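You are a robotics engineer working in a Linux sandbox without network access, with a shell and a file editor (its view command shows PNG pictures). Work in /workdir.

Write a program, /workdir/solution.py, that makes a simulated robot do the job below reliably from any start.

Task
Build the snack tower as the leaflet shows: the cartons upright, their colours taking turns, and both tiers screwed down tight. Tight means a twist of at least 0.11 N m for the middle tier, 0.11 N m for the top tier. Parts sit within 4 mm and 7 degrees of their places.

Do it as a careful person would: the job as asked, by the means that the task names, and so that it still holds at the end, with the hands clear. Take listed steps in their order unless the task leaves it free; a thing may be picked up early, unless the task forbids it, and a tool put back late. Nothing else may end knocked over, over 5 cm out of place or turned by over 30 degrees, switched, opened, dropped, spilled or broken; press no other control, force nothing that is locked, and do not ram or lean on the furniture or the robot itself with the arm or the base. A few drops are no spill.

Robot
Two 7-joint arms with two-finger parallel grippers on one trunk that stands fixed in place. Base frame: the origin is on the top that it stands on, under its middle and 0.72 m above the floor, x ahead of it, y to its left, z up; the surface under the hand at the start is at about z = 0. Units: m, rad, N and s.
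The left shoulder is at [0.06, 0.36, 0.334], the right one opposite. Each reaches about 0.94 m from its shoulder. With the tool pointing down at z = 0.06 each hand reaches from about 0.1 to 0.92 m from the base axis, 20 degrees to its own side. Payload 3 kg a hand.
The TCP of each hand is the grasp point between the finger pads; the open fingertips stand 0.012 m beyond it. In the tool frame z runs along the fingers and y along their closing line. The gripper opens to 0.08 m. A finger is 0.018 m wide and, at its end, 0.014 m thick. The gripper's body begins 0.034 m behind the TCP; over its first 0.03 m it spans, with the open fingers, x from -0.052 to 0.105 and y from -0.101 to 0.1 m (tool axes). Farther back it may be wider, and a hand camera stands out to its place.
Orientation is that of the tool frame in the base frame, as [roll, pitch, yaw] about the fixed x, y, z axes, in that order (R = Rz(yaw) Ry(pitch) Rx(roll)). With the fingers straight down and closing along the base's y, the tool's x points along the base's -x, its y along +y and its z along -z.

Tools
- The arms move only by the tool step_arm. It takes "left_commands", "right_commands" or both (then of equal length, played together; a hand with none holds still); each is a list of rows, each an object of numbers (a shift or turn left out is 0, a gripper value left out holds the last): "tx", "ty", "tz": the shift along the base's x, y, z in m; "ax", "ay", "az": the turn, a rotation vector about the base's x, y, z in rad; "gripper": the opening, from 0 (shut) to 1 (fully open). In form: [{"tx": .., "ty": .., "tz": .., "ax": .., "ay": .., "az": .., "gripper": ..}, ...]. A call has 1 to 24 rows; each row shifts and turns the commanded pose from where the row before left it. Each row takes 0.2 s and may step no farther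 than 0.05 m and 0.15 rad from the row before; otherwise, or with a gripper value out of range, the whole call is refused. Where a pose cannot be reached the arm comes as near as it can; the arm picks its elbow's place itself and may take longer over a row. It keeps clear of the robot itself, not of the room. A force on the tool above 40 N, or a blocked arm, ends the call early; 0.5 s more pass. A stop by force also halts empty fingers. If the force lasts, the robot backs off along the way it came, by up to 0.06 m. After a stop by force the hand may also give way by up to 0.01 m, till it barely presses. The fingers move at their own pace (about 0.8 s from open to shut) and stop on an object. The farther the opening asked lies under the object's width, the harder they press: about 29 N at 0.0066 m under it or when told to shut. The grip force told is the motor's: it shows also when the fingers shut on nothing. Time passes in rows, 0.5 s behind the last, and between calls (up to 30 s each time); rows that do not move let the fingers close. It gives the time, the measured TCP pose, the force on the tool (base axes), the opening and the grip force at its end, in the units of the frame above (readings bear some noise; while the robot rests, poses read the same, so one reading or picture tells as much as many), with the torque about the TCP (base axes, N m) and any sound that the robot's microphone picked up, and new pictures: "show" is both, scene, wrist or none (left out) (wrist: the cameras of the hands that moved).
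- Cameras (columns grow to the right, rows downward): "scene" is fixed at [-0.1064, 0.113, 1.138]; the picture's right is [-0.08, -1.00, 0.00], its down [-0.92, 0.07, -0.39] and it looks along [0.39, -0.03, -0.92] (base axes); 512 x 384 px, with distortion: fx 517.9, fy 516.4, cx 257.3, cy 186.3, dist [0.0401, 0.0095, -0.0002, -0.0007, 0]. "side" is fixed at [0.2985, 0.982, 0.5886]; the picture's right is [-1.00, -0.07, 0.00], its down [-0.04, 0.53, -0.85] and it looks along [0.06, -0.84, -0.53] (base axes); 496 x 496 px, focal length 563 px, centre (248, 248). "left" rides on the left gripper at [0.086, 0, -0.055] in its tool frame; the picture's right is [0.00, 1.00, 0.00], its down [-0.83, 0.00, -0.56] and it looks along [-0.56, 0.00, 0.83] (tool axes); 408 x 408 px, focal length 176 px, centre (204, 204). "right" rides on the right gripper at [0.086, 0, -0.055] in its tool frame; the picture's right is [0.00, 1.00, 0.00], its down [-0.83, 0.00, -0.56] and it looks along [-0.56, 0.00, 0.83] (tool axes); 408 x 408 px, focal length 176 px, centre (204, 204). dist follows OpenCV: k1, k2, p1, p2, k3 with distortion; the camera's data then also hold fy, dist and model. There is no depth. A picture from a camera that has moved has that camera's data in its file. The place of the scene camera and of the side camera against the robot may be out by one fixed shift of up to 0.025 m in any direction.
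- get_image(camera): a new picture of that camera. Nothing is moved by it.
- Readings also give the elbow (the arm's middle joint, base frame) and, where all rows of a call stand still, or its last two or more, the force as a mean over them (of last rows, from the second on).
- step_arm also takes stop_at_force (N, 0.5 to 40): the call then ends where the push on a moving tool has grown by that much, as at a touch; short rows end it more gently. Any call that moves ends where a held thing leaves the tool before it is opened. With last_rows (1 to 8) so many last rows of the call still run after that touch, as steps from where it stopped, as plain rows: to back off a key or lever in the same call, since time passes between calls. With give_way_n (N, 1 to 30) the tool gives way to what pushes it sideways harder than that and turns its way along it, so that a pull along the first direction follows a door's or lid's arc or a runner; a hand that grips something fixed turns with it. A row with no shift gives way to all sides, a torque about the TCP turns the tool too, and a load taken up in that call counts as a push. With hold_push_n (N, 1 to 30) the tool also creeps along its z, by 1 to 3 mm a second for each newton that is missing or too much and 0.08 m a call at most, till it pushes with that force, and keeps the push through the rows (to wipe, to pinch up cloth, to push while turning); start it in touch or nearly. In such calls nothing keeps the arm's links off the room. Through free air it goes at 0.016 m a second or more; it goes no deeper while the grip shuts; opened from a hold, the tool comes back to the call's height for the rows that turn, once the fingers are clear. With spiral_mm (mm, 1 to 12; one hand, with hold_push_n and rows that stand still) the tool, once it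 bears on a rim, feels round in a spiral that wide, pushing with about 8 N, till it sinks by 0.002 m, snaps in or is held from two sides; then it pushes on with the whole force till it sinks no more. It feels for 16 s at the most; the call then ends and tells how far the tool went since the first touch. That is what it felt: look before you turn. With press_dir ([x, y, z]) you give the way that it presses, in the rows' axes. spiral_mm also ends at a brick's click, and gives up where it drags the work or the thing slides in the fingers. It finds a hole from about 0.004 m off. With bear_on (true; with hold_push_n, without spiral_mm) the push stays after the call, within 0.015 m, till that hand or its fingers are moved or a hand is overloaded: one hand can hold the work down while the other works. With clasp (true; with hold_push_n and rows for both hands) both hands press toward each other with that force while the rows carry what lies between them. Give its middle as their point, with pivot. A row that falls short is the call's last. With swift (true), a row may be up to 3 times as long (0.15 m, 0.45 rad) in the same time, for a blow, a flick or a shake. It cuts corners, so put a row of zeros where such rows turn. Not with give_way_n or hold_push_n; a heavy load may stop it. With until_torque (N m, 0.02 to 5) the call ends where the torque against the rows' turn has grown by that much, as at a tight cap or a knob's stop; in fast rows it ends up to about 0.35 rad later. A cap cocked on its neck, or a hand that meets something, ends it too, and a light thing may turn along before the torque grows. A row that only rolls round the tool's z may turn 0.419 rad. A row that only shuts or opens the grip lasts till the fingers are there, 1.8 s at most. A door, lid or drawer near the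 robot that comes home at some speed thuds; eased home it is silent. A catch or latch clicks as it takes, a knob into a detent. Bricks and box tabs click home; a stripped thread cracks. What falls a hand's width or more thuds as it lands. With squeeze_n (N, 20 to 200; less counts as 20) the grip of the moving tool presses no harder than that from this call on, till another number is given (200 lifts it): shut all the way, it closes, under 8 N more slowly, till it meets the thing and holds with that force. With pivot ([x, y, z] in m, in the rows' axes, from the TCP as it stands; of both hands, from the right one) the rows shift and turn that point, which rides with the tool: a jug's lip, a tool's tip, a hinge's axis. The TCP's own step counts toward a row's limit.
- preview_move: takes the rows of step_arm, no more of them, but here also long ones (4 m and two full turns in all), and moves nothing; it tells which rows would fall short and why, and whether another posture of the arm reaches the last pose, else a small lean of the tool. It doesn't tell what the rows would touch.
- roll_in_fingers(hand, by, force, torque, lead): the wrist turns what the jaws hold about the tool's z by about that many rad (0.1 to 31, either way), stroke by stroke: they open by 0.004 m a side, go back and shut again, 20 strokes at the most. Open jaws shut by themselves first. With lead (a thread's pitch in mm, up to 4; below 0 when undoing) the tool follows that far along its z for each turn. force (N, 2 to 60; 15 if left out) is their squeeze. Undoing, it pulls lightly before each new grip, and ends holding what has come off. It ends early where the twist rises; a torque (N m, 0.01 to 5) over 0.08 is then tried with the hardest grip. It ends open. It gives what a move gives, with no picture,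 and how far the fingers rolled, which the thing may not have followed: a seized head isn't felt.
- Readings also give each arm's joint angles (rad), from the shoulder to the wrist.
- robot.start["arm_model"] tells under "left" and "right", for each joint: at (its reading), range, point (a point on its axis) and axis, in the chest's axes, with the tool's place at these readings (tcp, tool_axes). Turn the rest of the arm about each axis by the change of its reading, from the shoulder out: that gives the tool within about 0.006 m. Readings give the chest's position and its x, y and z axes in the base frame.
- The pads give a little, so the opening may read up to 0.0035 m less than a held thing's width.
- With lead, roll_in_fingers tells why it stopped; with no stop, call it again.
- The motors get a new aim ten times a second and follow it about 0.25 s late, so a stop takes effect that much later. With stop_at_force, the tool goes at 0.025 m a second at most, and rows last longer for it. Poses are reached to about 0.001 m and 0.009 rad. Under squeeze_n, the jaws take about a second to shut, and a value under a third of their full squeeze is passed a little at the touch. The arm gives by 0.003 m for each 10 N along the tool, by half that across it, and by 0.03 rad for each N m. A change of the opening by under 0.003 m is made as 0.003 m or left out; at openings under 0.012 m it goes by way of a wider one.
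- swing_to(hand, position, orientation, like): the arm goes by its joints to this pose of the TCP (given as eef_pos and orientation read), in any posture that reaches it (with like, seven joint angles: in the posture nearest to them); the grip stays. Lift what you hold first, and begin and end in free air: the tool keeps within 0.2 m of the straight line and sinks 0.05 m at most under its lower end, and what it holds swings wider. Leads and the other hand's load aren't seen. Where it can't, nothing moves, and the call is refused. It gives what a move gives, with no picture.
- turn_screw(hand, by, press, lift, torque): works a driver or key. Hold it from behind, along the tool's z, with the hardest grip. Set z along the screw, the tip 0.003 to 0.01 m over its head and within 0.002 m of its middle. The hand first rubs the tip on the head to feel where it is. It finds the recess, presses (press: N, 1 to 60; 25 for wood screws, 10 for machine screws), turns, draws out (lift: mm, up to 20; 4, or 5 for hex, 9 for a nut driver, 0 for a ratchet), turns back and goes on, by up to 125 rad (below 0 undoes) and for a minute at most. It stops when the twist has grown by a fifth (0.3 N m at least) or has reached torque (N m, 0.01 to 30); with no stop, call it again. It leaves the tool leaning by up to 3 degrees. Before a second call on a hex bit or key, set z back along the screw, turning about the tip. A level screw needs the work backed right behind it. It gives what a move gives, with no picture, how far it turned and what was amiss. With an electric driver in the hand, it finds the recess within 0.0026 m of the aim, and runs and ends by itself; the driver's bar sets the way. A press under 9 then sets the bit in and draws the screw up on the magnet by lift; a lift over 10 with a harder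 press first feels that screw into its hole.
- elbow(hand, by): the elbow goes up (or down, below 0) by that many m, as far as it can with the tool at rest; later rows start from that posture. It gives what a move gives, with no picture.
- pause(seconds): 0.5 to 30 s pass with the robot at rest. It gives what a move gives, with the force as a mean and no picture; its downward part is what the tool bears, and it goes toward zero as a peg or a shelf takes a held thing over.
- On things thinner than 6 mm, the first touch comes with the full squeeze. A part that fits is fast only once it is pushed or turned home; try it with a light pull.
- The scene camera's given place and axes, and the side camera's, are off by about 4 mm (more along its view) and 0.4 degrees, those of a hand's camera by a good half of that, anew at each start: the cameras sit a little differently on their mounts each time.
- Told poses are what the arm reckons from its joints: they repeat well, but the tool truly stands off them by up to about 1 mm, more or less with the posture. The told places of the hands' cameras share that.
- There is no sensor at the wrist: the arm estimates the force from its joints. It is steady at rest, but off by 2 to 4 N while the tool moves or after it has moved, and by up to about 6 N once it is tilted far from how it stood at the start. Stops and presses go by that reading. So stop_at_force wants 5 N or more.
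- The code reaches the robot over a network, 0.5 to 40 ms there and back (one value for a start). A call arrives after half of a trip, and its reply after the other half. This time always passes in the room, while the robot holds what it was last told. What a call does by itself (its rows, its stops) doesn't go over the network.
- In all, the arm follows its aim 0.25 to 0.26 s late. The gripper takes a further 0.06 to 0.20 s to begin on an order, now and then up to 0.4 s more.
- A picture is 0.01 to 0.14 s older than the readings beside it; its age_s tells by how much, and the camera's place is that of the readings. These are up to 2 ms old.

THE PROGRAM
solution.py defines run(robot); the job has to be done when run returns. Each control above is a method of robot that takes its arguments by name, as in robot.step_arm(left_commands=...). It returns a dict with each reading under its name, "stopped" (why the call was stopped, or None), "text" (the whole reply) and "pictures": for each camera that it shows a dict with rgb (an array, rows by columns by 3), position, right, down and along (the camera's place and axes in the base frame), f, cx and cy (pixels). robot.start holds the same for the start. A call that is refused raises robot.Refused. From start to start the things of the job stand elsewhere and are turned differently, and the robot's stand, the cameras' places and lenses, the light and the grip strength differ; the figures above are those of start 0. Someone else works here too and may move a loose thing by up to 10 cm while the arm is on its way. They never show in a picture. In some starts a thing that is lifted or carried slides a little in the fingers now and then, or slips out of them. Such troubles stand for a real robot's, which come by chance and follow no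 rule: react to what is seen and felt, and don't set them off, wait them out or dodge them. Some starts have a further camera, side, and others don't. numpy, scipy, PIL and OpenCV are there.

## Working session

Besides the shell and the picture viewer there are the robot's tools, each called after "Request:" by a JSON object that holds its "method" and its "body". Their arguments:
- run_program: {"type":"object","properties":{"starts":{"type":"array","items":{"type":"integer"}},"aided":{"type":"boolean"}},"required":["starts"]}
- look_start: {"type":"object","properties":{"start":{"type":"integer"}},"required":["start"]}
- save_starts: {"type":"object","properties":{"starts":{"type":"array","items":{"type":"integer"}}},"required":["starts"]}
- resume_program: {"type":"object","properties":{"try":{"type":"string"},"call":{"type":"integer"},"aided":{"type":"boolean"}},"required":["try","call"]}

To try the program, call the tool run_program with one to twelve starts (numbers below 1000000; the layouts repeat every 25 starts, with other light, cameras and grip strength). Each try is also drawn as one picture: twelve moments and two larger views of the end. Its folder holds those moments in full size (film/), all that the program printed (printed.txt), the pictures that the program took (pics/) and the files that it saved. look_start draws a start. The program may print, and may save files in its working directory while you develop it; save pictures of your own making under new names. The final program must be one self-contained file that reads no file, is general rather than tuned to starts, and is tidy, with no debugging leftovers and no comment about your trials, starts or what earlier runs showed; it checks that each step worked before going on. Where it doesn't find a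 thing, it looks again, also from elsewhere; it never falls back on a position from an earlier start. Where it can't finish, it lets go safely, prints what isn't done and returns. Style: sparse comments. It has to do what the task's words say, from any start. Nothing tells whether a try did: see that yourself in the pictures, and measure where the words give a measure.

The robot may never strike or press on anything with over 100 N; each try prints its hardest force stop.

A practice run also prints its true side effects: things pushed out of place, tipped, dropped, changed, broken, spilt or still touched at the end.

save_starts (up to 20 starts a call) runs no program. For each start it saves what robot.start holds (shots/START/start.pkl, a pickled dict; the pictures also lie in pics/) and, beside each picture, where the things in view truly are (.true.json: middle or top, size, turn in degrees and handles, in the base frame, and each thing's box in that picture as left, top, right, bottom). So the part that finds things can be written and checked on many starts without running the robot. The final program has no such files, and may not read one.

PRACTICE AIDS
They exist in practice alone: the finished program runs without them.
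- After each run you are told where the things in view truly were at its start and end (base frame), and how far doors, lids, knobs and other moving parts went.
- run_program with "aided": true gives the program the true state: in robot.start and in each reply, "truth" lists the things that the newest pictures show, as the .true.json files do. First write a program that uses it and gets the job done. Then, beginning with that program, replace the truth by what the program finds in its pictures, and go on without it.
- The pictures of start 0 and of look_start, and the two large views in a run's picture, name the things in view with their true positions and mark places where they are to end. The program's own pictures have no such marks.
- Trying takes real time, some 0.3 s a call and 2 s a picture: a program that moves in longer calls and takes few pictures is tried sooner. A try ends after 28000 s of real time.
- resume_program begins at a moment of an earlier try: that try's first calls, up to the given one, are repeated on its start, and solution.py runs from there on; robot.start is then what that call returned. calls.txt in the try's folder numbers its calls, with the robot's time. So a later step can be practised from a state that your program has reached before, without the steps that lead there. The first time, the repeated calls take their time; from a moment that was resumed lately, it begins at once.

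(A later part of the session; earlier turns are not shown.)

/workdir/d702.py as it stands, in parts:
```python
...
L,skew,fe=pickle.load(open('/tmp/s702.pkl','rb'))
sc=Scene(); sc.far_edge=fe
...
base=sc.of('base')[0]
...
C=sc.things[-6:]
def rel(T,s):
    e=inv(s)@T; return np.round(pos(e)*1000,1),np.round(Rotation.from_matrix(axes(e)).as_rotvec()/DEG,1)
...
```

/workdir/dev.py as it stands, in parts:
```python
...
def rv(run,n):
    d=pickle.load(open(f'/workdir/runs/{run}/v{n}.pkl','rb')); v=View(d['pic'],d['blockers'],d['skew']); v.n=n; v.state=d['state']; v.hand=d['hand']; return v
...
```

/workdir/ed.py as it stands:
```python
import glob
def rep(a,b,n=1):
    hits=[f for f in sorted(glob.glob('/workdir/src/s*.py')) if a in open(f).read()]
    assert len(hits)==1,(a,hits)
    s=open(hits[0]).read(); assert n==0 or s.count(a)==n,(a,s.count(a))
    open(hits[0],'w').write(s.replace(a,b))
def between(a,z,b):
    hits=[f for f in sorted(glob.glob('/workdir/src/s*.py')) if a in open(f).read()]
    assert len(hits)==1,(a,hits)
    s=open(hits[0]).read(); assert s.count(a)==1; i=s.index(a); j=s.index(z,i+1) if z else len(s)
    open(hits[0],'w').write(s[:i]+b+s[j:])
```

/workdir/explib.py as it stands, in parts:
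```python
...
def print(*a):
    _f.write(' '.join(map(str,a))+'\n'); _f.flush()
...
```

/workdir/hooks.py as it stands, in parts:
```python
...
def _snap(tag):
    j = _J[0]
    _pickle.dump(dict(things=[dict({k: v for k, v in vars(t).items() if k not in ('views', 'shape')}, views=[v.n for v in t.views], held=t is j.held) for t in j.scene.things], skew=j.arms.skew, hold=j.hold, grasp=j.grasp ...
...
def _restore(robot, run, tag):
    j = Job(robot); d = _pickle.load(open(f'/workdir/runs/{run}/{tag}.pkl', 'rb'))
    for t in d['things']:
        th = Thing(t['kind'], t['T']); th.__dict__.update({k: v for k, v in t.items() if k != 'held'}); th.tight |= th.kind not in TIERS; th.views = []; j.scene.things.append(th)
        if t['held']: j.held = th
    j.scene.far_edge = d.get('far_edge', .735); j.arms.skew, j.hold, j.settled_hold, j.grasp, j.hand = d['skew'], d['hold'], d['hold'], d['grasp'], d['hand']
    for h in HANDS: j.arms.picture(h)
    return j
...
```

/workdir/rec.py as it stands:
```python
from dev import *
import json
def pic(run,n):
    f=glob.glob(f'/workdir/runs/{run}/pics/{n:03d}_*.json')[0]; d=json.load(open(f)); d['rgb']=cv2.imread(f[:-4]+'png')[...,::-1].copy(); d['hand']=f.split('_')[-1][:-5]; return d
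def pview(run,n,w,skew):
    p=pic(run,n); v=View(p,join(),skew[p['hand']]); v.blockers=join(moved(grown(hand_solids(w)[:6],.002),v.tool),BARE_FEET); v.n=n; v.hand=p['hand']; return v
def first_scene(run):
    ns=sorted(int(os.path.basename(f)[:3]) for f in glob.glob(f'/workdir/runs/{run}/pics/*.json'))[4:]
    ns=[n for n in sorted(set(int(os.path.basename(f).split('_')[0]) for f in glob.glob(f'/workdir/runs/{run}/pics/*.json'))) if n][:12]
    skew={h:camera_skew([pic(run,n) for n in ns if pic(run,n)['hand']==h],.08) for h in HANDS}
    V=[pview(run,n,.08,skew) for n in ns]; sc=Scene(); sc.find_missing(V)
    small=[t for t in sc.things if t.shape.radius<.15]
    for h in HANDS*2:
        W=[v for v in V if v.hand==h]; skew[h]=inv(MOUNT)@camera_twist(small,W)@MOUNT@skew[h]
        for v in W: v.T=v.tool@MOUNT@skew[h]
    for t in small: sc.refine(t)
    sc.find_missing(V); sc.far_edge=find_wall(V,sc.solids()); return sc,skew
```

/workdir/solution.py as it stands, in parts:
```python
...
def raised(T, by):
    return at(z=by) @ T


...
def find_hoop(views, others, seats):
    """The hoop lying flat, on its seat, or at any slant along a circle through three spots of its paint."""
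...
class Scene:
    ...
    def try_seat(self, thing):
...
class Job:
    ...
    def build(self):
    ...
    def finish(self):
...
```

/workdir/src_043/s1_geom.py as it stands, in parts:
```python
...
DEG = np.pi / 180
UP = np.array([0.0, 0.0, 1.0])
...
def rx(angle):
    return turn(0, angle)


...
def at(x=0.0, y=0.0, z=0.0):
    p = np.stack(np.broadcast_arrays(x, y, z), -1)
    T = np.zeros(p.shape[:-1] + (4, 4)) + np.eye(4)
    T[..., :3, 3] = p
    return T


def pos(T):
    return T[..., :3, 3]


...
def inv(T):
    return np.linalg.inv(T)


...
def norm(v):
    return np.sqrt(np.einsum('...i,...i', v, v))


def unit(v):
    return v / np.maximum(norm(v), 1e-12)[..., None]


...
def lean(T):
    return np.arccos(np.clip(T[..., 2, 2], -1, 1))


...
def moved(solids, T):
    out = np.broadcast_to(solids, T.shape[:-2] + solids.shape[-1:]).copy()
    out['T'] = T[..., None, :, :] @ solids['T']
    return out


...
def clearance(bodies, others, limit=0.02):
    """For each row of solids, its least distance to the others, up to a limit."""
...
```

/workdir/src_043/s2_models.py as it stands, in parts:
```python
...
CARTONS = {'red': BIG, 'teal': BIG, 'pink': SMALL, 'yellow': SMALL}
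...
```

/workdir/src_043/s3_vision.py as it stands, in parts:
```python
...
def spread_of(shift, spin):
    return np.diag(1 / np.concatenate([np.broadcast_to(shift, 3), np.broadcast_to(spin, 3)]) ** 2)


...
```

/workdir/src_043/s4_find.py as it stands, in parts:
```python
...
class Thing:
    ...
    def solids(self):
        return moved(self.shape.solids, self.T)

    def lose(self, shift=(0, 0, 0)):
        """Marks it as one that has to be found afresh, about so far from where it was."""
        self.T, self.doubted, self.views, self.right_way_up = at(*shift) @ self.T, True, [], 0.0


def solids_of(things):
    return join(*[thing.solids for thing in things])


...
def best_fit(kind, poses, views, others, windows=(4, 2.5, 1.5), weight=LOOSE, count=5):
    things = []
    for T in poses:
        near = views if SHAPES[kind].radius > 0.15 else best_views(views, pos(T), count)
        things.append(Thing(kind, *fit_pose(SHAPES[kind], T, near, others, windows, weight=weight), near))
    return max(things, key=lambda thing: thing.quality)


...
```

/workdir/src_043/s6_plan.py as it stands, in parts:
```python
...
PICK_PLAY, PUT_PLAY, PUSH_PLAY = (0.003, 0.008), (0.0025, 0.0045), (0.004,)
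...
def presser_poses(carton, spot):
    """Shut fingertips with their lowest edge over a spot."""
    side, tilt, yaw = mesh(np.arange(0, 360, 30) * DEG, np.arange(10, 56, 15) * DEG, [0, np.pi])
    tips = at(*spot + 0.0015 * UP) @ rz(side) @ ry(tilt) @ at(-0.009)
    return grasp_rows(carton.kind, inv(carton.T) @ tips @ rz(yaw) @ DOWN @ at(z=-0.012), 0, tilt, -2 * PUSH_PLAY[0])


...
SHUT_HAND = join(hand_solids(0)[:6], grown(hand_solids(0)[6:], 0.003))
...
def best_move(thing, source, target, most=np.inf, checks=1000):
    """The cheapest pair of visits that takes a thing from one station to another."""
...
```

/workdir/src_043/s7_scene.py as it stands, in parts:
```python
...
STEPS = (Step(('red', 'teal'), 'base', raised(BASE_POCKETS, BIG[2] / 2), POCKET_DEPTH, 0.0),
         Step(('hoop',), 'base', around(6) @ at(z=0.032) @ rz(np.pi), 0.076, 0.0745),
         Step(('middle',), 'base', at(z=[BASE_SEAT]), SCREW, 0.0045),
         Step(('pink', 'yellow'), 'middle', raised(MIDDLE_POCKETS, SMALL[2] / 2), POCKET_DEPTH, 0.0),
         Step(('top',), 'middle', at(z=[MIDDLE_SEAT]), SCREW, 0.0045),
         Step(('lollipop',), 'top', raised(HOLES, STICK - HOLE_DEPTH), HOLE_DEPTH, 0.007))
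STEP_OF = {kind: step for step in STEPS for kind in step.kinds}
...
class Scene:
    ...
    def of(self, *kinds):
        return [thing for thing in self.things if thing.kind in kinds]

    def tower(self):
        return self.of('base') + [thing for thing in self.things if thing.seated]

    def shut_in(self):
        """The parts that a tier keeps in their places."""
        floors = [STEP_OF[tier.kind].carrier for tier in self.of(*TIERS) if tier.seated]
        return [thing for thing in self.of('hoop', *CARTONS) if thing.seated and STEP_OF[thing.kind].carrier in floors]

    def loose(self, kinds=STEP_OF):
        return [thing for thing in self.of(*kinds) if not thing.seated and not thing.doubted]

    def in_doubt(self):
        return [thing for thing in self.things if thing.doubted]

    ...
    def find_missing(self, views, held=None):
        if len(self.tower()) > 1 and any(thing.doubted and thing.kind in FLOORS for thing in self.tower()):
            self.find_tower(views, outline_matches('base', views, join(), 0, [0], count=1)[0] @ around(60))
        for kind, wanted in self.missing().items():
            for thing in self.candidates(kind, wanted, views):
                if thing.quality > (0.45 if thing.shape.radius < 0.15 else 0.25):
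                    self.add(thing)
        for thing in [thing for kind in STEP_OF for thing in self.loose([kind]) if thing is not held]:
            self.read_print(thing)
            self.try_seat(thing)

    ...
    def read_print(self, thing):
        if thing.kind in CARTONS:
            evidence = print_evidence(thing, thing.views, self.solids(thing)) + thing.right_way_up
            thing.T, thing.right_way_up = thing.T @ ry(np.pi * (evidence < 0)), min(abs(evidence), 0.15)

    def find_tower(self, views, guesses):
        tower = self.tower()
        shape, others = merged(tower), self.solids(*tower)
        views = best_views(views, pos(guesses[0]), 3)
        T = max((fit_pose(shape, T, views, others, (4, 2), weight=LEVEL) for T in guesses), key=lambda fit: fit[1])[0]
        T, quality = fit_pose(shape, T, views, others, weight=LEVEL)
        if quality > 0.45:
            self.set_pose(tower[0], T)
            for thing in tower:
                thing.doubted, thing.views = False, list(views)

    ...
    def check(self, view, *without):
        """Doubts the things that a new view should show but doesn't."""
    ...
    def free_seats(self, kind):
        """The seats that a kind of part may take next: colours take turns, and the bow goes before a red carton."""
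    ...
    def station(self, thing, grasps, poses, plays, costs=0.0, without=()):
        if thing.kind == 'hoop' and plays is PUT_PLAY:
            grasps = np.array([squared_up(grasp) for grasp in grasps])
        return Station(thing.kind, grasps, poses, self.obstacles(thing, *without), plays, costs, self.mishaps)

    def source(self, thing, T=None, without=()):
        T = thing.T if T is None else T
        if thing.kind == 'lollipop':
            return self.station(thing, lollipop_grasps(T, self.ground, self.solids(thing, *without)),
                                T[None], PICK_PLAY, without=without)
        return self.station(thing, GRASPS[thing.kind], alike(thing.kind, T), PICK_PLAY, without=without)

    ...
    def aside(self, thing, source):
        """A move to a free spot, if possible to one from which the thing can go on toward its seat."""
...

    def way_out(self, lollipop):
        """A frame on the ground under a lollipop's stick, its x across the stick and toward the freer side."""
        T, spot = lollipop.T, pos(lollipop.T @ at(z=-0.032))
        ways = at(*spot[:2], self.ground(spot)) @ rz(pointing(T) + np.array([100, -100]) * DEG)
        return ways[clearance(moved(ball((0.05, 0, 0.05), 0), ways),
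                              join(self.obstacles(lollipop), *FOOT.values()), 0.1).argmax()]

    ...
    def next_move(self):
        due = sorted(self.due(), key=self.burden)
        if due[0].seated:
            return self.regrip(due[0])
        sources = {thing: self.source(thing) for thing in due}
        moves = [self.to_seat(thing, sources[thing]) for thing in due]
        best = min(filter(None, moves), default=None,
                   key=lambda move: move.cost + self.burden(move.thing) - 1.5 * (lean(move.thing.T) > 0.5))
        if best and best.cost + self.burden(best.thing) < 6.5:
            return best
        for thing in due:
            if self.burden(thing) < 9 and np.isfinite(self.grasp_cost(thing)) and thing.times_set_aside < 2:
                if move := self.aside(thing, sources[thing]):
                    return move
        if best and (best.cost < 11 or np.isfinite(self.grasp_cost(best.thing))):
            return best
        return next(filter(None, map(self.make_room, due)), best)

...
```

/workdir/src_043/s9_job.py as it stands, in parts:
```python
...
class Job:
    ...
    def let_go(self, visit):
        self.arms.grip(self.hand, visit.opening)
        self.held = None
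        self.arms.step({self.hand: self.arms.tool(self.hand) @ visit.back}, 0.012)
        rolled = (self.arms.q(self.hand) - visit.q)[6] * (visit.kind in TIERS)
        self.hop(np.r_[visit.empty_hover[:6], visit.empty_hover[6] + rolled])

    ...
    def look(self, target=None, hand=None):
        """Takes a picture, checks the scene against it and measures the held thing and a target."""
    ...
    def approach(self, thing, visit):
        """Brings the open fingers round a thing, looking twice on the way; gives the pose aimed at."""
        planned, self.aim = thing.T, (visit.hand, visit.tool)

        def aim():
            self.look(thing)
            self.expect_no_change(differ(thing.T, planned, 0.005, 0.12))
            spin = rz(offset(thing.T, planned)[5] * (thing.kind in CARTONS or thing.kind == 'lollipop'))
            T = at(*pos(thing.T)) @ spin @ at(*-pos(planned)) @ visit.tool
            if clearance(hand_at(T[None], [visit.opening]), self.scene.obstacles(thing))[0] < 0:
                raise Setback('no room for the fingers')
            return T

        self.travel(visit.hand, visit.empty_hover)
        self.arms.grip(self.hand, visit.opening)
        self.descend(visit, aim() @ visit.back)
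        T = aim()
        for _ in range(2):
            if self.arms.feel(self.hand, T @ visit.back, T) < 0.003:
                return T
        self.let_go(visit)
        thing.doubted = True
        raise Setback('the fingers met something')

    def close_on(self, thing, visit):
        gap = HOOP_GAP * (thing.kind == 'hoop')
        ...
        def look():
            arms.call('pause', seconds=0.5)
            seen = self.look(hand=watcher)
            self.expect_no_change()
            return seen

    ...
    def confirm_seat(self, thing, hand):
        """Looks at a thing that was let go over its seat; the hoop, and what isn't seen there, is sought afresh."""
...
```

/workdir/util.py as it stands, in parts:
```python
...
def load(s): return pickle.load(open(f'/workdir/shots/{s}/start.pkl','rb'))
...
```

```bash
cd /workdir; export OMP_NUM_THREADS=1; python - <<'E'
from ed import *
rep('''        for thing in [thing for kind in STEP_OF for thing in self.loose([kind]) if thing is not held]:
            self.read_print(thing)
''','''        for carton in self.of(*CARTONS):
            if not carton.doubted and carton not in (held, *self.shut_in()):
                self.read_lean(carton, views)
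        for thing in [thing for kind in STEP_OF for thing in self.loose([kind]) if thing is not held]:
            self.read_print(thing)
''')
rep('''    def find_tower(self, views, guesses):
''','''    def read_lean(self, carton, views):
        """Tells whether a carton at a pocket stands in it or has tipped inward there."""
        size, others, weight = CARTONS[carton.kind], self.solids(carton), spread_of(0.002, 0.04)
        rim = at(0, -size[1] / 2, 0.007 - size[2] / 2)
        for seat in [carton.T] if carton.seated else self.free_seats(carton.kind):
            if norm(pos(seat - carton.T)) < 0.028:
                own, found = (best_fit(carton.kind, poses, views, others, weight=weight)
                              for poses in ([carton.T], seat @ rim @ rx(np.arange(0, 25, 8) * DEG) @ inv(rim)))
                if found.quality > max(own.quality + (0.15 if carton.seated else -0.1), 0.5):
                    carton.T, carton.views, carton.seated = found.T, found.views, False

    def find_tower(self, views, guesses):
''')
rep('''    def way_out(self, lollipop):
''','''    def straighten(self, carton):
        """A stroke that presses on the top of a carton that leans in its pocket and draws it upright."""
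        size = CARTONS[carton.kind]
        for seat in self.free_seats(carton.kind):
            foot, top = pos((seat - carton.T) @ at(z=size[2] / 2 * np.array([-1, 1])))
            if norm(foot) < 0.006 and 0.012 < norm(top) < 0.03:
                pressers = presser_poses(carton, pos(carton.T @ at(z=size[2] / 2)) + 0.005 * unit(top) + 0.0015 * UP)
                pressers = pressers[clearance(moved(SHUT_HAND, pressers['T']), carton.shape.solids) > 0.0005]
                ends = [self.station(carton, pressers, at(*share * top) @ carton.T[None], PUSH_PLAY)
                        for share in (0, 0.85)]
                move = best_move(carton, *ends, 9) if len(pressers) else None
                return move and move._replace(purpose='roll')
        return None

    def untangle(self, cartons):
        """A move that takes off a hoop that is caught on the tower, or else sets a leaning carton upright."""
        for hoop in self.loose(['hoop']):
            if cartons and hoop.T[2, 3] > 0.04 and clearance(hoop.solids[None], solids_of(self.tower()))[0] < 0.005:
                return self.aside(hoop, self.source(hoop))
        return next(filter(None, map(self.straighten, cartons)), None)

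    def way_out(self, lollipop):
''')
rep('''        sources = {thing: self.source(thing) for thing in due}
''','''        if move := self.untangle([thing for thing in due if thing.kind in CARTONS]):
            return move
        sources = {thing: self.source(thing) for thing in due}
''')
rep('''        self.let_go(visit)
        return self.confirm_seat(thing, self.hand) if carrier else self.look(thing)
''','''        self.let_go(visit)
        for carton in self.scene.loose(STEPS[0].kinds) * (thing.kind == 'hoop'):
            carton.lose()
        return self.confirm_seat(thing, self.hand) if carrier else self.look(thing)
''')
E
cat > d702c.py <<'E'
from d702 import *
t=C[k0]; seat=t.T
W={n:pview(run,n,.038,skew) for n in (353,357,360,367,369,371,373,380,382,385,388,390,392,395,397,399,401,403,405)}
sc.things.append(Thing('hoop',L[1][1]))
for ns in [(380,382,385),(388,390,392),(395,397,399),(395,397,399,401),(395,397,399,401,403,405)]:
    V=[W[n] for n in ns]
    for mode in (0,1):
        t=min(sc.of('teal'),key=lambda t:norm(pos(t.T-seat))); t.T=seat; t.seated=True; t.doubted=bool(mode)
        t0=time.time(); sc.find_missing(V)
        print(ns,mode,[(x.kind,rel(x.T,seat)) for x in sc.loose(('red','teal'))],round(time.time()-t0,1))
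t0=time.time(); m=sc.next_move(); print(m and (m.thing.kind,m.purpose,m.cost,m.start.hand),time.time()-t0)
if m: print(rel(m.start.tool,seat),rel(m.end.tool,seat),m.start.opening,pos(m.start.back))
# the jam itself
t=min(sc.of('teal'),key=lambda t:norm(pos(t.T-seat))); t.T=seat; t.seated=True
sc.of('hoop')[0].lose(); V=[]
for n in (218,220,222):
    V.append(pview(run,n,.006,skew)); sc.check(V[-1]); print(n,[x.kind for x in sc.in_doubt()])
sc.find_missing(V); print([x.kind for x in sc.in_doubt()])
for x in sc.loose(('red','teal')): print(x.kind,pos(x.T),rel(x.T,min(seats,key=lambda s:norm(pos(s-x.T)))))
h=sc.of('hoop')[0]; print(pos(h.T),lean(h.T)/DEG,h.quality)
t0=time.time(); m=sc.next_move(); print(m and (m.thing.kind,m.purpose,m.cost,m.start.hand),time.time()-t0)
E
time python d702c.py; cat chk41.py; cat build.py; cat hooks.py
```

```text
(380, 382, 385) 0 [('teal', (array([-0.8, -9.7,  1.1]), array([14.7,  0.2,  0. ])))] 0.3
(380, 382, 385) 1 [('teal', (array([-0.8, -9.7,  1.1]), array([14.7,  0.2,  0. ])))] 0.6
(388, 390, 392) 0 [('teal', (array([-1.4, -9.3,  0.9]), array([15.2,  0.9,  0.1])))] 0.2
(388, 390, 392) 1 [('teal', (array([-1.4, -9.3,  0.9]), array([15.2,  0.9,  0.1])))] 0.6
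(395, 397, 399) 0 [('teal', (array([-1. , -9.2,  1.1]), array([15.2,  0.8, -0.1])))] 0.2
(395, 397, 399) 1 [('teal', (array([-1. , -9.2,  1.1]), array([15.2,  0.8, -0.1])))] 0.6
(395, 397, 399, 401) 0 [('teal', (array([-1. , -9.1,  1.1]), array([15.3,  0.8, -0.2])))] 0.3
(395, 397, 399, 401) 1 [('teal', (array([-1. , -9.1,  1.1]), array([15.3,  0.8, -0.2])))] 0.7
(395, 397, 399, 401, 403, 405) 0 [('teal', (array([-0.7, -9.6,  1.1]), array([14.6,  0.3, -0.3])))] 0.4
(395, 397, 399, 401, 403, 405) 1 [('teal', (array([-0.7, -9.6,  1.1]), array([14.6,  0.3, -0.3])))] 0.9
('teal', 'roll', np.float64(0.2154185626530487), 'right') 0.02692723274230957
(array([  1.7, -22.2,  60.1]), array([ 140.4, -102.3,   12.3])) (array([ 2.1, -4.6, 60.4]), array([ 140.4, -102.3,   12.3])) 0.0 [ 0.     0.    -0.015]
218 ['hoop']
220 ['hoop']
222 ['hoop']
[]
[ 0.3428 -0.0926  0.077 ] 26.083380348906257 0.7746129913971197
('hoop', 'seat', np.float64(1.5771897374368886), 'left') 0.12244129180908203
import numpy as np
D={
500:((.326,.136,-93),[('r',.354,.081,-152),('t',.298,.191,-153),('r',.358,.187,-33),('t',.293,.084,-32),('r',.265,.139,-92),('t',.386,.133,-93)],[('p',.288,.164,-127),('y',.354,.174,-37),('p',.364,.108,53),('y',.297,.097,144)],-82),
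503:((.393,.06,-172),[('r',.45,.037,68),('t',.441,.097,-54),('r',.345,.023,-52),('t',.402,-.001,-171),('r',.385,.121,-172),('t',.337,.082,-111)],[('p',.387,.106,-171),('y',.345,.052,-82),('p',.4,.012,-171),('y',.441,.068,99)],54),
506:((.316,-.084,179),[('r',.264,-.053,59),('t',.368,-.115,-122),('r',.316,-.145,-1),('t',.263,-.113,-61),('r',.37,-.053,119),('t',.317,-.022,-1)],[('p',.365,-.084,-89),('y',.316,-.036,180),('p',.269,-.084,-89),('y',.317,-.132,1)],-134),
509:((.357,.01,-94),[('r',.385,-.044,26),('t',.324,-.04,-33),('r',.391,.062,-33),('t',.419,.007,86),('r',.296,.015,-94),('t',.329,.065,26)],[('p',.314,-.01,-65),('y',.336,.053,24),('p',.4,.03,116),('y',.378,-.032,-155)],-20),
511:((.344,-.006,-95),[('r',.38,.044,-36),('t',.318,.05,25),('r',.369,-.061,-155),('t',.308,-.056,146),('r',.284,-.001,85),('t',.404,-.012,-95)],[('p',.328,.039,-160),('y',.389,.01,110),('p',.36,-.051,-160),('y',.299,-.023,-70)],-115),
513:((.338,.088,-82),[('r',.375,.041,38),('t',.398,.096,98),('r',.278,.08,98),('t',.301,.136,-143),('r',.361,.145,158),('t',.315,.032,158)],[('p',.346,.042,-170),('y',.385,.097,-81),('p',.329,.135,10),('y',.29,.08,-80)],145),
515:((.316,.092,-11),[('r',.373,.113,-71),('t',.362,.052,49),('r',.304,.033,-11),('t',.258,.073,109),('r',.269,.133,-131),('t',.328,.152,169)],[('p',.3,.137,-160),('y',.271,.075,109),('p',.333,.048,-160),('y',.361,.11,110)],155),
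516:((.316,.025,-93),[('r',.255,.028,87),('t',.283,-.026,-32),('r',.344,-.029,-153),('t',.378,.022,-93),('r',.349,.077,146),('t',.288,.079,27)],[('p',.341,.066,149),('y',.357,0,58),('p',.291,-.015,148),('y',.275,.051,-122)],13),
518:((.355,-.084,-159),[('r',.295,-.074,-99),('t',.317,-.131,141),('r',.377,-.141,-159),('t',.333,-.028,-159),('r',.393,-.037,141),('t',.415,-.094,81)],[('p',.373,-.128,-157),('y',.399,-.065,113),('p',.336,-.041,23),('y',.31,-.104,-68)],-22),
520:((.318,.03,-94),[('r',.379,.026,-94),('t',.345,-.025,26),('r',.284,-.02,146),('t',.353,.081,146),('r',.291,.086,26),('t',.257,.034,-94)],[('p',.292,-.01,148),('y',.278,.056,-123),('p',.343,.071,-31),('y',.358,.005,-123)],102),
521:((.307,.069,87),[('r',.335,.016,-153),('t',.274,.018,-31),('r',.34,.121,145),('t',.28,.124,27),('r',.246,.072,88),('t',.367,.066,-93)],[('p',.309,.117,-2),('y',.355,.067,88),('p',.305,.022,177),('y',.259,.071,87)],133),
522:((.294,.088,7),[('r',.245,.051,126),('t',.238,.111,-111),('r',.351,.065,-113),('t',.342,.124,127),('r',.286,.149,-173),('t',.301,.027,-173)],[('p',.255,.059,-52),('y',.323,.051,-142),('p',.332,.118,127),('y',.264,.127,-142)],-7),
}
w=lambda a,m:(a+m/2)%m-m/2
for s,(b,big,sm,mid) in D.items():
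    out=[]
    for L,R,a0,st in((big,.061,b[2]+90,60),(sm,.0475,mid+45,90)):
        e=[];y=[];o=[]
        for c,x,yy,t in L:
            a=np.degrees(np.arctan2(yy-b[1],x-b[0]));k=round((a-a0)/st);A=a0+k*st
            e.append(np.hypot(x-b[0]-R*np.cos(np.radians(A)),yy-b[1]-R*np.sin(np.radians(A))));y.append(abs(w(t-A-90,180)));o.append((k%(360//st),c))
        out.append((''.join(c for _,c in sorted(o)),round(max(e)*1e3,1),max(y)))
    print(s,out)
import glob,sys
s=''.join(open(f).read() for f in sorted(glob.glob('/workdir/src/s[0-9]*.py')))
if len(sys.argv)>1: s+=open('/workdir/hooks.py').read()+f'_LIMIT = {sys.argv[1]}\n'
if len(sys.argv)>2: s+=f"_und = Scene.undone\nScene.undone = lambda s, k: 0 if {dict(quick='k in CARTONS or k == chr(104)+chr(111)*2+chr(112)',nolol='k[:3] == chr(108)+chr(111)+chr(108)')[sys.argv[2]]} else _und(s, k)\n"
open('/workdir/solution.py','w').write(s); compile(s,'solution.py','exec'); print(len(s.splitlines()),'lines')


# ---- development hooks
import os as _os, time as _time, pickle as _pickle, traceback as _tb
np.set_printoptions(precision=4, suppress=True, linewidth=200)
_f = open('out.txt', 'w'); _J = []; _N = [0, 0]; _T0 = _time.time()
def _log(*a):
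    _f.write(' '.join(map(str, a)) + '\n'); _f.flush()
def _mm(v): return '(' + ' '.join(f'{x*1000:.1f}' for x in v[:3]) + ('|' + ' '.join(f'{x/DEG:.1f}' for x in v[3:]) if len(v) > 3 else '') + ')'
def _centre(t): return apply(t.T, np.array([{'base': (0, 0, .062), 'middle': (0, 0, .039), 'top': (0, 0, .0175), 'hoop': (0, -.0066, .011), 'lollipop': (0, 0, -.0275)}.get(t.kind, (0, 0, 0))], float))[0]
def _err(t):
    c = [g for g in (_J[0].arms.reading.get('truth') or []) if t.kind in g['name'] and 'centre' in g]
    if not c: return ''
    g = min(c, key=lambda g: norm(_centre(t) - g['centre'])); return f"err{_mm(_centre(t) - g['centre'])} tilt {lean(t.T)/DEG:.1f}/{g.get('tilt')}"
def _wrap(cls, name, before=None, after=None):
    old = getattr(cls, name)
    def new(self, *a, **k):
        t0 = _time.process_time(); m = before(self, *a, **k) if before else None
        r = old(self, *a, **k)
        if after: after(self, r, m, _time.process_time() - t0, *a, **k)
        return r
    setattr(cls, name, new)
def _call(self, r, m, dt, name, **k):
    _N[0] += 1; R = self.reading
    if name == 'get_image': return
    h = k.get('hand') or ('left' if 'left_commands' in k else 'right')
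    if name == 'swing_to': x = f"dq {np.abs(self.q(h) - k['like']).max():.2f} e{_mm(pos(self.told(h)) - k['position'])} q{self.q(h).round(1)}"
    elif name == 'step_arm':
        rows = k[h + '_commands']; w = np.array([sum(r_.get(n, 0) for r_ in rows) for n in ('tx', 'ty', 'tz', 'ax', 'ay', 'az')])
        x = f"n{len(rows)} " + (f"g{rows[0]['gripper']*80:.1f}" if 'gripper' in rows[0] else f"by{_mm(w)}") + f" e{_mm(offset(self.told(h), nudged(m[h], w)))} F{R[h + '_ft_force']} Tz {R[h + '_torque'][2]}"
    else: x = str(k)
    _log(f"   {_N[0]} {R['time_s']} {name[:4]} {h[0]} {x} z{R[h+'_eef_pos'][2]*1000:.1f} w{self.width(h)*1000:.1f}", ('STOP ' + r[10:70]) if r else '')
_c0 = Arms.call
def _c1(self, name, **k):
    try: return _c0(self, name, **k)
    except Refusal as e: _log('   REFUSED', np.round(k.get('like', 0), 2), str(e)[22:200]); raise
Arms.call = _c1
_wrap(Arms, 'call', lambda s, *a, **k: {h: s.told(h) for h in HANDS}, _call)
def _pic(self, r, m, dt, hand):
    _N[1] += 1; r[1].n = _N[1]; r[1].truth = self.reading.get('truth')
    _pickle.dump(dict(pic=r[0], hand=hand, state={k: v for k, v in self.reading.items() if k != 'pictures'}, blockers=r[1].blockers, skew=self.skew[hand]), open(f'v{_N[1]}.pkl', 'wb'))
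_wrap(Arms, 'picture', None, _pic)
def _snap(tag):
    j = _J[0]
    _pickle.dump(dict(things=[dict({k: v for k, v in vars(t).items() if k not in ('views', 'shape')}, views=[v.n for v in t.views], held=t is j.held) for t in j.scene.things], skew=j.arms.skew, hold=j.hold, grasp=j.grasp, hand=j.hand, mishaps=j.scene.mishaps, far_edge=j.scene.far_edge or .735, q={h: j.arms.q(h) for h in HANDS}), open(f'{tag}.pkl', 'wb'))
def _look(self, r, m, dt, target=None, hand=None):
    o = [f'  look v{r.n} {dt:.1f}s']
    if self.held: o.append(f"hold q{self.held.quality:.2f} {_mm(offset(self.hold @ self.grasp['T'], np.eye(4)))} {_err(self.held)};")
    if target: o.append(f"{target.kind} q{target.quality:.2f} d{_mm(offset(target.T, m))} {_err(target)};")
    o += [f'DOUBT {t.kind}{pos(t.T).round(2)}' for t in self.scene.things if t.doubted]
    _log(*o); _snap(f's{r.n}')
_wrap(Job, 'look', lambda s, target=None, hand=None: target and target.T, _look)
def _mv(m): return 'None' if not m else f"{m.purpose} {m.thing.kind}{pos(m.thing.T).round(3)} lean {lean(m.thing.T)/DEG:.0f} -> {pos(m.end.T).round(3)} lean {lean(m.end.T)/DEG:.0f} {m.end.hand} cost {m.cost:.1f} w{m.end.grasp['width']*1000:.0f} tilt " + (f"{180-lean(m.start.tool)/DEG:.0f}/" if not isinstance(m.start, InHand) else '') + f"{180-lean(m.end.tool)/DEG:.0f}"
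_wrap(Scene, 'next_move', None, lambda s, r, m, dt: _log('MOVE', _mv(r), f'[{dt:.1f}s] real {_time.time()-_T0:.0f}'))
_wrap(Job, 'plan_put', None, lambda s, r, m, dt, *a, **k: _log(' PUT', _mv(r), f'[{dt:.1f}s]'))
_wrap(Scene, 'find_missing', lambda s, *a, **k: list(s.things), lambda s, r, m, dt, *a, **k: (_log(f' FOUND [{dt:.1f}s]', *[f'{t.kind}{pos(t.T).round(2)} q{t.quality:.2f}' + ' seated' * t.seated for t in s.things if t not in m], 'missing', s.missing()), _snap(f'f{_N[1]}')))
_wrap(Scene, 'try_seat', lambda s, t: t.T, lambda s, r, m, dt, t: t.seated and _log(' SEATED', t.kind, _mm(offset(m, t.T))))
_fhl = fit_held_lollipop
def fit_held_lollipop(T, v, b):
    F = _fhl(T, v, b); R = F.T; s = _J[0]; s.held.T = R; t = s.arms.reading.get('truth'); s.arms.reading['truth'] = v[-1].truth
    _log(f"  stick {[x.n for x in v + b]} d{_mm(offset(R, T))} q{F.quality:.2f} tip{_mm(pos((R - T) @ at(z=-STICK)))} shifts {[_mm(pos(x.T - x.tool @ MOUNT @ s.arms.skew[OTHER[s.hand]])) for x in v]} {_err(s.held)}"); [_snap(f's{x.n}') for x in v]; s.arms.reading['truth'] = t
    return F
_adv = Job.advance
def _advance(self):
    if _os.path.exists('/workdir/STOP') or _time.time() - _T0 > _LIMIT: raise RuntimeError('dev time limit')
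    try: return _adv(self)
    except Setback as e: _log('SETBACK', e); raise
_bld = Job.build
def _build(self):
    try: _bld(self)
    except Exception: _log('CRASH', _tb.format_exc()); raise
Job.build = _build
Job.advance = _advance
_wrap(Job, '__init__', lambda s, r: _J.append(s))
_run = run
def run(robot):
    try: _run(robot)
    except Exception: _log('CRASH', _tb.format_exc()); print('CRASH', _tb.format_exc()[-300:])
    _snap('end'); _log('END', [t.kind for t in _J[0].scene.tower()], f'real {_time.time()-_T0:.0f} cpu {_time.process_time():.0f}')
def _restore(robot, run, tag):
    j = Job(robot); d = _pickle.load(open(f'/workdir/runs/{run}/{tag}.pkl', 'rb'))
    for t in d['things']:
        th = Thing(t['kind'], t['T']); th.__dict__.update({k: v for k, v in t.items() if k != 'held'}); th.tight |= th.kind not in TIERS; th.views = []; j.scene.things.append(th)
        if t['held']: j.held = th
    j.scene.far_edge = d.get('far_edge', .735); j.arms.skew, j.hold, j.settled_hold, j.grasp, j.hand = d['skew'], d['hold'], d['hold'], d['grasp'], d['hand']
    for h in HANDS: j.arms.picture(h)
    return j
def _tr(j, name): return [(t['centre'], t.get('tilt'), t.get('yaw'), t.get('foot_top_z')) for t in j.arms.reading['truth'] if name in t['name']]
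_hop = Job.hop
def _hop1(self, q):
    n = _N[0]; old = Arms.swing; used = []
    Arms.swing = lambda s, *a, **k: (used.append(1), old(s, *a, **k))[1]
    try: _hop(self, q)
    finally:
        Arms.swing = old
        if not used: _log('  STRAIGHT hop')
Job.hop = _hop1
real	0m6.814s
user	0m6.698s
sys	0m0.116s
```

```bash
cd /workdir; export OMP_NUM_THREADS=1; cat > d702d.py <<'E'
from d702 import *
h=Thing('hoop',raised(base.T,.02)); h.lose(); sc.things.append(h)
os.makedirs('runs/x702',exist_ok=True)
pickle.dump(dict(things=[dict({k:v for k,v in vars(t).items() if k not in('views','shape')},views=[],held=False) for t in sc.things],skew=skew,hold=None,grasp=None,hand='right',mishaps=[],far_edge=fe),open('runs/x702/jam.pkl','wb'))
t=C[k0]; seat=t.T
V=[pview(run,n,.006,skew) for n in (218,220,222)]
sc.find_missing(V)
rim=at(0,-.011,.007-.044)
for ns in [(218,220,222),(230,232,234),(227,230,232,234)]:
    V=[pview(run,n,.006 if n<225 else .02,skew) for n in ns]
    for c in C:
        print(ns,c.kind,[(int(lean(f.T)/DEG),round(f.quality,2)) for T in c.T@rim@rx(np.arange(0,25,8)*DEG)@inv(rim) for f in [best_fit(c.kind,[T],V,sc.solids(c),weight=spread_of(.002,.04))]])
E
python d702d.py; python build.py 1500; cat >> solution.py <<'E'
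def run(robot):
    j = _restore(robot, 'x702', 'jam'); Job.survey = lambda s: None
    und = Scene.undone; Scene.undone = lambda s, k: und(s, k) if k in ('red', 'teal', 'hoop') else 0
    try: j.build()
    except Exception: print('CRASH', _tb.format_exc()[-300:])
    j.finish(); _snap('end')
E
```

```text
(218, 220, 222) red [(0, 0.77), (8, 0.39), (17, 0.48), (25, 0.37)]
(218, 220, 222) teal [(3, 0.67), (3, 0.52), (15, 0.2), (24, 0.16)]
(218, 220, 222) red [(0, 0.75), (5, 0.23), (14, 0.2), (25, 0.32)]
(218, 220, 222) teal [(2, 0.9), (2, 0.78), (18, 0.34), (25, 0.42)]
(218, 220, 222) red [(0, 0.79), (6, 0.34), (14, 0.25), (25, 0.23)]
(218, 220, 222) teal [(3, 0.49), (5, 0.81), (16, 0.23), (25, 0.19)]
(230, 232, 234) red [(0, 0.62), (7, 0.22), (17, 0.24), (25, 0.26)]
(230, 232, 234) teal [(2, 0.56), (3, 0.63), (19, 0.28), (22, 0.32)]
(230, 232, 234) red [(1, 0.65), (5, 0.44), (16, 0.15), (25, 0.24)]
(230, 232, 234) teal [(2, 0.84), (4, 0.65), (17, 0.35), (25, 0.35)]
(230, 232, 234) red [(0, 0.74), (10, 0.35), (16, 0.37), (26, 0.35)]
(230, 232, 234) teal [(2, 0.47), (5, 0.85), (14, 0.25), (24, 0.16)]
(227, 230, 232, 234) red [(0, 0.71), (7, 0.31), (16, 0.31), (24, 0.39)]
(227, 230, 232, 234) teal [(5, 0.61), (3, 0.66), (19, 0.25), (23, 0.21)]
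(227, 230, 232, 234) red [(2, 0.54), (8, 0.31), (17, 0.22), (24, 0.24)]
(227, 230, 232, 234) teal [(2, 0.83), (4, 0.59), (17, 0.29), (24, 0.29)]
(227, 230, 232, 234) red [(0, 0.76), (7, 0.38), (17, 0.3), (25, 0.31)]
(227, 230, 232, 234) teal [(4, 0.56), (5, 0.82), (14, 0.28), (23, 0.22)]
2838 lines
```

Request:
{"method": "resume_program", "body": {"try": "043_start702", "call": 180}}

```text
start 702: the program ran to its end; ended at 380 s after 48 calls; force stops 0; side effects: none; picture: runs/044_start702/film.png
truly, at the start (base frame, m): gold tower base middle [0.343, -0.095, 0.062], turned 162.0 degrees; red biscuit carton middle [0.342, 0.076, 0.052], turned -152.0 degrees; teal biscuit carton middle [0.333, 0.31, 0.052], turned 33.0 degrees; red biscuit carton middle [0.507, 0.077, 0.039], turned -98.0 degrees; teal biscuit carton middle [0.49, 0.423, 0.024], turned 74.0 degrees; red biscuit carton middle [0.438, 0.276, 0.052], turned -111.0 degrees; teal biscuit carton middle [0.262, 0.145, 0.052], turned 87.0 degrees; pink sweet carton middle [0.361, 0.151, 0.036], turned 88.0 degrees; yellow sweet carton middle [0.252, 0.25, 0.036], turned -97.0 degrees; pink sweet carton middle [0.305, 0.147, 0.036], turned -56.0 degrees; yellow sweet carton middle [0.207, 0.108, 0.009], turned 60.0 degrees; purple ribbon hoop middle [0.506, -0.518, 0.019], turned -4.0 degrees; orange lollipop middle [0.353, -0.517, 0.015], turned 176.0 degrees; orange lollipop middle [0.155, -0.498, 0.007], turned -20.0 degrees; orange lollipop middle [0.216, -0.489, 0.007], turned -49.0 degrees; middle tier middle [0.315, -0.318, 0.047], turned -3.0 degrees
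truly, at the end (base frame, m): gold tower base middle [0.343, -0.095, 0.062], turned 162.0 degrees; red biscuit carton middle [0.363, -0.037, 0.064], turned -18.0 degrees; teal biscuit carton middle [0.325, -0.153, 0.064], turned 161.0 degrees; red biscuit carton middle [0.385, -0.14, 0.064], turned 42.0 degrees; teal biscuit carton middle [0.303, -0.049, 0.064], turned 42.0 degrees; red biscuit carton middle [0.284, -0.107, 0.064], turned 102.0 degrees; teal biscuit carton middle [0.402, -0.082, 0.064], turned -78.0 degrees; pink sweet carton middle [0.36, 0.151, 0.036], turned 88.0 degrees; yellow sweet carton middle [0.252, 0.25, 0.036], turned -97.0 degrees; pink sweet carton middle [0.304, 0.147, 0.036], turned -56.0 degrees; yellow sweet carton middle [0.207, 0.108, 0.009], turned 60.0 degrees; purple ribbon hoop middle [0.348, -0.1, 0.043], turned 42.0 degrees; orange lollipop middle [0.353, -0.517, 0.015], turned 176.0 degrees; orange lollipop middle [0.155, -0.498, 0.007], turned -20.0 degrees; orange lollipop middle [0.216, -0.489, 0.007], turned -49.0 degrees; middle tier middle [0.315, -0.318, 0.047], turned -3.0 degrees
The snack tower is built.
```

```bash
cd /workdir; cp solution_043.py solution.py; cut -c1-200 runs/044_start702/out.txt
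```

```text
   3 289.8 swin r dq 0.02 e(0.1 0.4 0.5) q[-1.1  1.1  2.1  2.3 -0.9  1.6 -3.1] z374.7 w5.1 
   4 292.2 swin r dq 0.03 e(0.2 0.4 0.2) q[-0.6  0.3  1.   2.3 -0.4  1.4 -2. ] z161.7 w4.7 
   5 294.6 swin r dq 0.01 e(0.1 0.2 -0.1) q[-0.1 -0.4 -0.   2.3 -0.   1.2 -0.9] z384.4 w4.7 
   6 298.1 swin r dq 0.03 e(0.3 0.5 0.5) q[ 0.8 -0.4  0.1  2.9 -0.3  0.5  1.1] z210.4 w4.7 
  look v3 0.1s DOUBT hoop[ 0.34 -0.1   0.02]
   8 302.4 swin r dq 0.02 e(0.5 0.4 0.3) q[ 0.9  0.1 -0.1  2.5 -0.3  0.6 -1.4] z172.2 w4.7 
  look v4 0.1s DOUBT hoop[ 0.34 -0.1   0.02]
   10 307.6 swin r dq 0.03 e(-0.1 -0.0 -0.0) q[-0.2 -0.2  1.2  2.7  0.7  0.5  1.9] z171.8 w4.7 
  look v5 0.1s DOUBT hoop[ 0.34 -0.1   0.02]
 SEATED teal (3.5 -2.3 0.3|3.9 3.7 -0.2)
 FOUND [0.7s] missing {'hoop': 1}
   12 312.7 swin r dq 0.01 e(0.1 0.5 0.3) q[ 0.5 -0.2  0.2  2.8 -0.1  0.7 -0.8] z172.0 w4.7 
  look v6 0.1s DOUBT hoop[ 0.34 -0.1   0.02]
 FOUND [0.8s] hoop[ 0.34 -0.11  0.08] q0.80 missing {}
MOVE seat hoop[ 0.337 -0.11   0.079] lean 36 -> [ 0.342 -0.096  0.106] lean 0 left cost 1.5 w2 tilt 23/0 [0.1s] real 496
   14 316.0 swin r dq 0.02 e(0.0 -0.6 0.7) q[ 0.  -0.6 -0.   1.8 -0.   1.6 -0.8] z687.0 w4.7 
   15 320.9 swin l dq 0.09 e(-0.1 0.5 -0.7) q[ 1.3  0.1 -0.2  2.2 -0.4  1.1 -2.2] z251.9 w31.4 
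   16 321.9 step l n1 g22.4 e(0.0 0.0 0.4|0.0 0.0 0.0) F[0.1, 0.3, -1.6] Tz 0.01 z252.3 w22.4 
  look v7 0.1s hoop q0.79 d(0.0 -0.2 0.1|0.5 1.0 -1.6) ;
   18 326.1 step l n18 by(0.2 -0.9 -89.8|0.4 0.2 0.1) e(0.2 -1.2 -0.2|-0.4 -0.2 -0.1) F[0.0, 0.6, -0.7] Tz 0.18 z162.3 w22.4 
  look v8 0.1s hoop q0.75 d(-0.1 -0.1 0.5|-0.6 -1.3 1.4) ;
   20 329.0 step l n11 by(4.9 9.1 -22.7|0.4 0.2 0.1) e(-0.3 0.0 0.1|0.2 0.2 0.3) F[-0.1, 1.1, 0.0] Tz 0.16 z139.7 w22.4 
   21 330.1 step l n1 g5.0 e(0.0 0.0 0.0|0.0 0.0 0.0) F[-0.1, 1.1, 0.0] Tz 0.17 z139.7 w4.7 
   22 332.5 step l n9 by(0.0 0.0 1.0|-13.0 5.2 -1.1) e(0.3 -0.1 -0.3|0.1 -0.3 0.2) F[0.9, 0.4, -1.3] Tz 0.04 z140.4 w4.9 
   23 335.6 step l n13 by(-0.3 0.1 121.5|-0.1 0.3 -0.2) e(0.1 0.5 -0.3|0.1 -0.0 -0.2) F[0.0, 0.4, 0.0] Tz -0.05 z261.6 w4.9 
   24 336.9 swin l dq 0.19 e(-0.2 -0.0 -0.4) q[ 1.2 -0.  -0.1  2.  -0.3  1.3 -2.3] z349.7 w4.9 
  look v9 0.5s hold q0.77 (0.1 -0.3 -0.3|3.5 2.3 0.0) ;
 PUT seat hoop[ 0.334 -0.12   0.301] lean 26 -> [ 0.342 -0.096  0.106] lean 0 left cost 0.1 w2 tilt 4 [0.0s]
   26 343.8 swin l dq 0.06 e(-0.0 0.4 -0.5) q[ 1.8  0.5 -1.   1.9  0.5  1.1  1.9] z238.4 w4.9 
  look v10 0.1s hold q0.82 (0.3 -0.5 -0.6|4.0 1.6 -0.0) ; base q0.64 d(0.4 0.0 -0.0|0.0 0.0 -0.1) ;
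   28 348.1 step l n18 by(-0.4 0.1 -89.3|0.8 -0.1 1.4) e(0.7 -0.3 -0.5|-0.2 0.1 -0.4) F[0.5, 1.4, 0.2] Tz 0.2 z148.6 w4.9 
  look v11 0.2s hold q0.75 (0.2 -0.5 -0.5|3.6 1.7 -0.0) ; base q0.65 d(-0.2 0.1 0.0|0.0 0.0 0.3) ;
   30 350.2 step l n7 by(-20.9 6.6 21.2|-3.6 -12.0 0.4) e(0.1 -0.6 0.1|0.1 -0.1 0.0) F[0.0, 1.1, -0.7] Tz -0.02 z169.9 w4.9 
   31 352.1 step l n7 by(-0.1 0.6 -30.1|-0.1 0.1 -0.0) e(0.3 0.0 -0.1|0.2 0.0 0.1) F[-0.1, -0.1, -0.7] Tz -0.02 z139.7 w4.9 
   32 353.3 step l n3 by(11.1 -3.7 0.1|-0.2 -0.0 -0.1) e(-0.7 -0.1 0.5|-0.3 0.1 0.0) F[-1.2, 1.9, 0.5] Tz 0.05 z140.3 w4.9 
   33 354.4 step l n3 by(7.8 -2.2 -9.9|2.4 6.6 -0.0) e(0.1 1.0 0.0|0.0 -0.2 0.1) F[0.0, 0.2, -0.1] Tz 0.08 z130.4 w4.9 
   34 355.3 step l n2 by(0.6 -1.2 -8.8|0.6 2.1 -0.1) e(0.4 -0.4 -0.3|0.2 0.2 0.1) F[-0.2, 0.3, 0.3] Tz 0.2 z121.3 w4.9 
  look v12 0.1s hold q0.81 (-0.3 -0.4 -0.1|3.6 1.9 -0.1) ;
   36 356.4 step l n1 g11.0 e(-0.1 -0.1 0.1|0.0 0.0 0.0) F[-0.3, 0.3, 0.5] Tz 0.19 z121.4 w10.8 
   37 357.6 step l n3 by(0.2 -0.9 25.0|0.0 0.0 0.0) e(-0.1 0.3 0.0|-0.0 0.0 0.1) F[1.6, 0.2, -0.5] Tz -0.1 z146.4 w10.8 
   38 358.6 swin l dq 0.01 e(0.3 -0.5 0.0) q[ 1.7  0.4 -0.9  1.9  0.4  1.1  1.9] z237.7 w10.8 
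   39 360.8 swin l dq 0.01 e(0.0 0.0 0.4) q[ 1.   0.3 -0.   2.1 -0.   0.9  1.7] z182.9 w10.8 
   40 362.9 swin l dq 0.07 e(0.2 0.3 0.4) q[ 0.3  0.   0.8  2.4 -0.4  0.7  1.4] z221.5 w10.8 
  look v13 0.1s DOUBT hoop[ 0.34 -0.1   0.03]
   42 366.3 swin l dq 0.06 e(0.6 -0.2 0.1) q[ 1.4  0.3 -0.7  2.2  0.5  0.6  1.9] z183.3 w10.8 
  look v14 0.1s DOUBT hoop[ 0.34 -0.1   0.03]
   44 370.8 swin l dq 0.02 e(0.4 0.4 0.0) q[ 0.7  0.2  0.2  2.2  0.   0.7 -0.7] z174.5 w10.8 
   45 375.0 swin l dq 0.01 e(0.3 -0.4 0.0) q[ 0.1  0.4  1.   2.2 -0.5  0.6 -3.3] z183.2 w10.8 
  look v15 0.1s DOUBT hoop[ 0.34 -0.1   0.03]
 SEATED hoop (0.4 -0.7 0.1|-0.5 -0.0 0.0)
 FOUND [0.5s] hoop[ 0.34 -0.1   0.03] q0.86 seated missing {}
   47 378.2 swin l dq 0.05 e(0.2 -1.1 -0.5) q[-0.  -0.1  0.5  2.  -0.2  1.1 -2.6] z408.8 w10.8 
   48 379.9 swin l dq 0.02 e(-0.5 -0.3 -0.6) q[-0.  -0.7  0.   1.9  0.   1.6 -1.8] z684.8 w10.8 
```

```bash
cd /workdir; export OMP_NUM_THREADS=1; ls runs/0*/f*.pkl | cut -d/ -f2 | cut -d_ -f1 | sort | uniq -c | tr '\n' ' '; cat > fp.py <<'E'
from dev import *
import re
n_all=0; margins=[]
for f in sorted(glob.glob('runs/0[1-4]*/f*.pkl'),reverse=True):
    run=f.split('/')[1]; tag=os.path.basename(f)[:-4]
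    if not tag[1:].isdigit(): continue
    n=int(tag[1:])
    try:
        d=pickle.load(open(f,'rb'))
        if not any(t['seated'] and t['kind'] in CARTONS for t in d['things']): continue
        sc=Scene(); held=None
        for t in d['things']:
            th=Thing(t['kind'],t['T']); th.seated=t['seated']; th.doubted=t.get('doubted',t.get('doubt',False)); sc.things.append(th)
            if t['held']: held=th
        V=[rv(run,k) for k in (n-2,n-1,n)]
    except Exception as e:
        print('skip',f,repr(e)[:60]); continue
    for c in sc.of(*CARTONS):
        if c.seated and not c.doubted and c not in sc.shut_in():
            seat=c.T; n_all+=1
            sc.read_lean(c,V)
            if not c.seated:
                T=c.T; sc.read_print(c); sc.try_seat(c); e=inv(seat)@T
                print(run,n,c.kind,'reseated' if c.seated else 'UNSEATED',(pos(e)*1000).round(1),round(lean(e)/DEG,1),round(lean(c.T)/DEG),flush=True)
                c.T,c.seated=seat,True
print('checked',n_all)
E
(timeout 1000 python fp.py > fp.txt 2>&1 &)
cat > d702e.py <<'E'
from d702 import *
V=[pview(run,n,.011,skew) for n in (329,)]+[pview(run,n,.038,skew) for n in (385,405)]
h=find_hoop(V,sc.solids(),np.zeros((0,4,4))); print(pos(h.T),h.quality); sc.things.append(h)
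pickle.dump(dict(things=[dict({k:v for k,v in vars(t).items() if k not in('views','shape')},views=[],held=False) for t in sc.things],skew=skew,hold=None,grasp=None,hand='left',mishaps=[],far_edge=fe),open('runs/x702/lean.pkl','wb'))
E
python d702e.py; python build.py 2500; cat >> solution.py <<'E'
def run(robot):
    j = _restore(robot, 'x702', 'lean'); Job.survey = lambda s: None
    und = Scene.undone; Scene.undone = lambda s, k: und(s, k) if k in ('red', 'teal', 'hoop') else 0
    try: j.build()
    except Exception: print('CRASH', _tb.format_exc()[-300:])
    j.finish(); _snap('end')
E
```

```text
     16 007      10 008       3 011      23 012       8 014       8 015       8 016       2 017      17 018       3 021     127 022       8 025     174 027     105 028     434 030     168 031       1 032       3 034     117 035       2 037      83 039      52 040       3 044 [ 0.4595 -0.5115  0.0082] 0.7915400131711845
2838 lines
```

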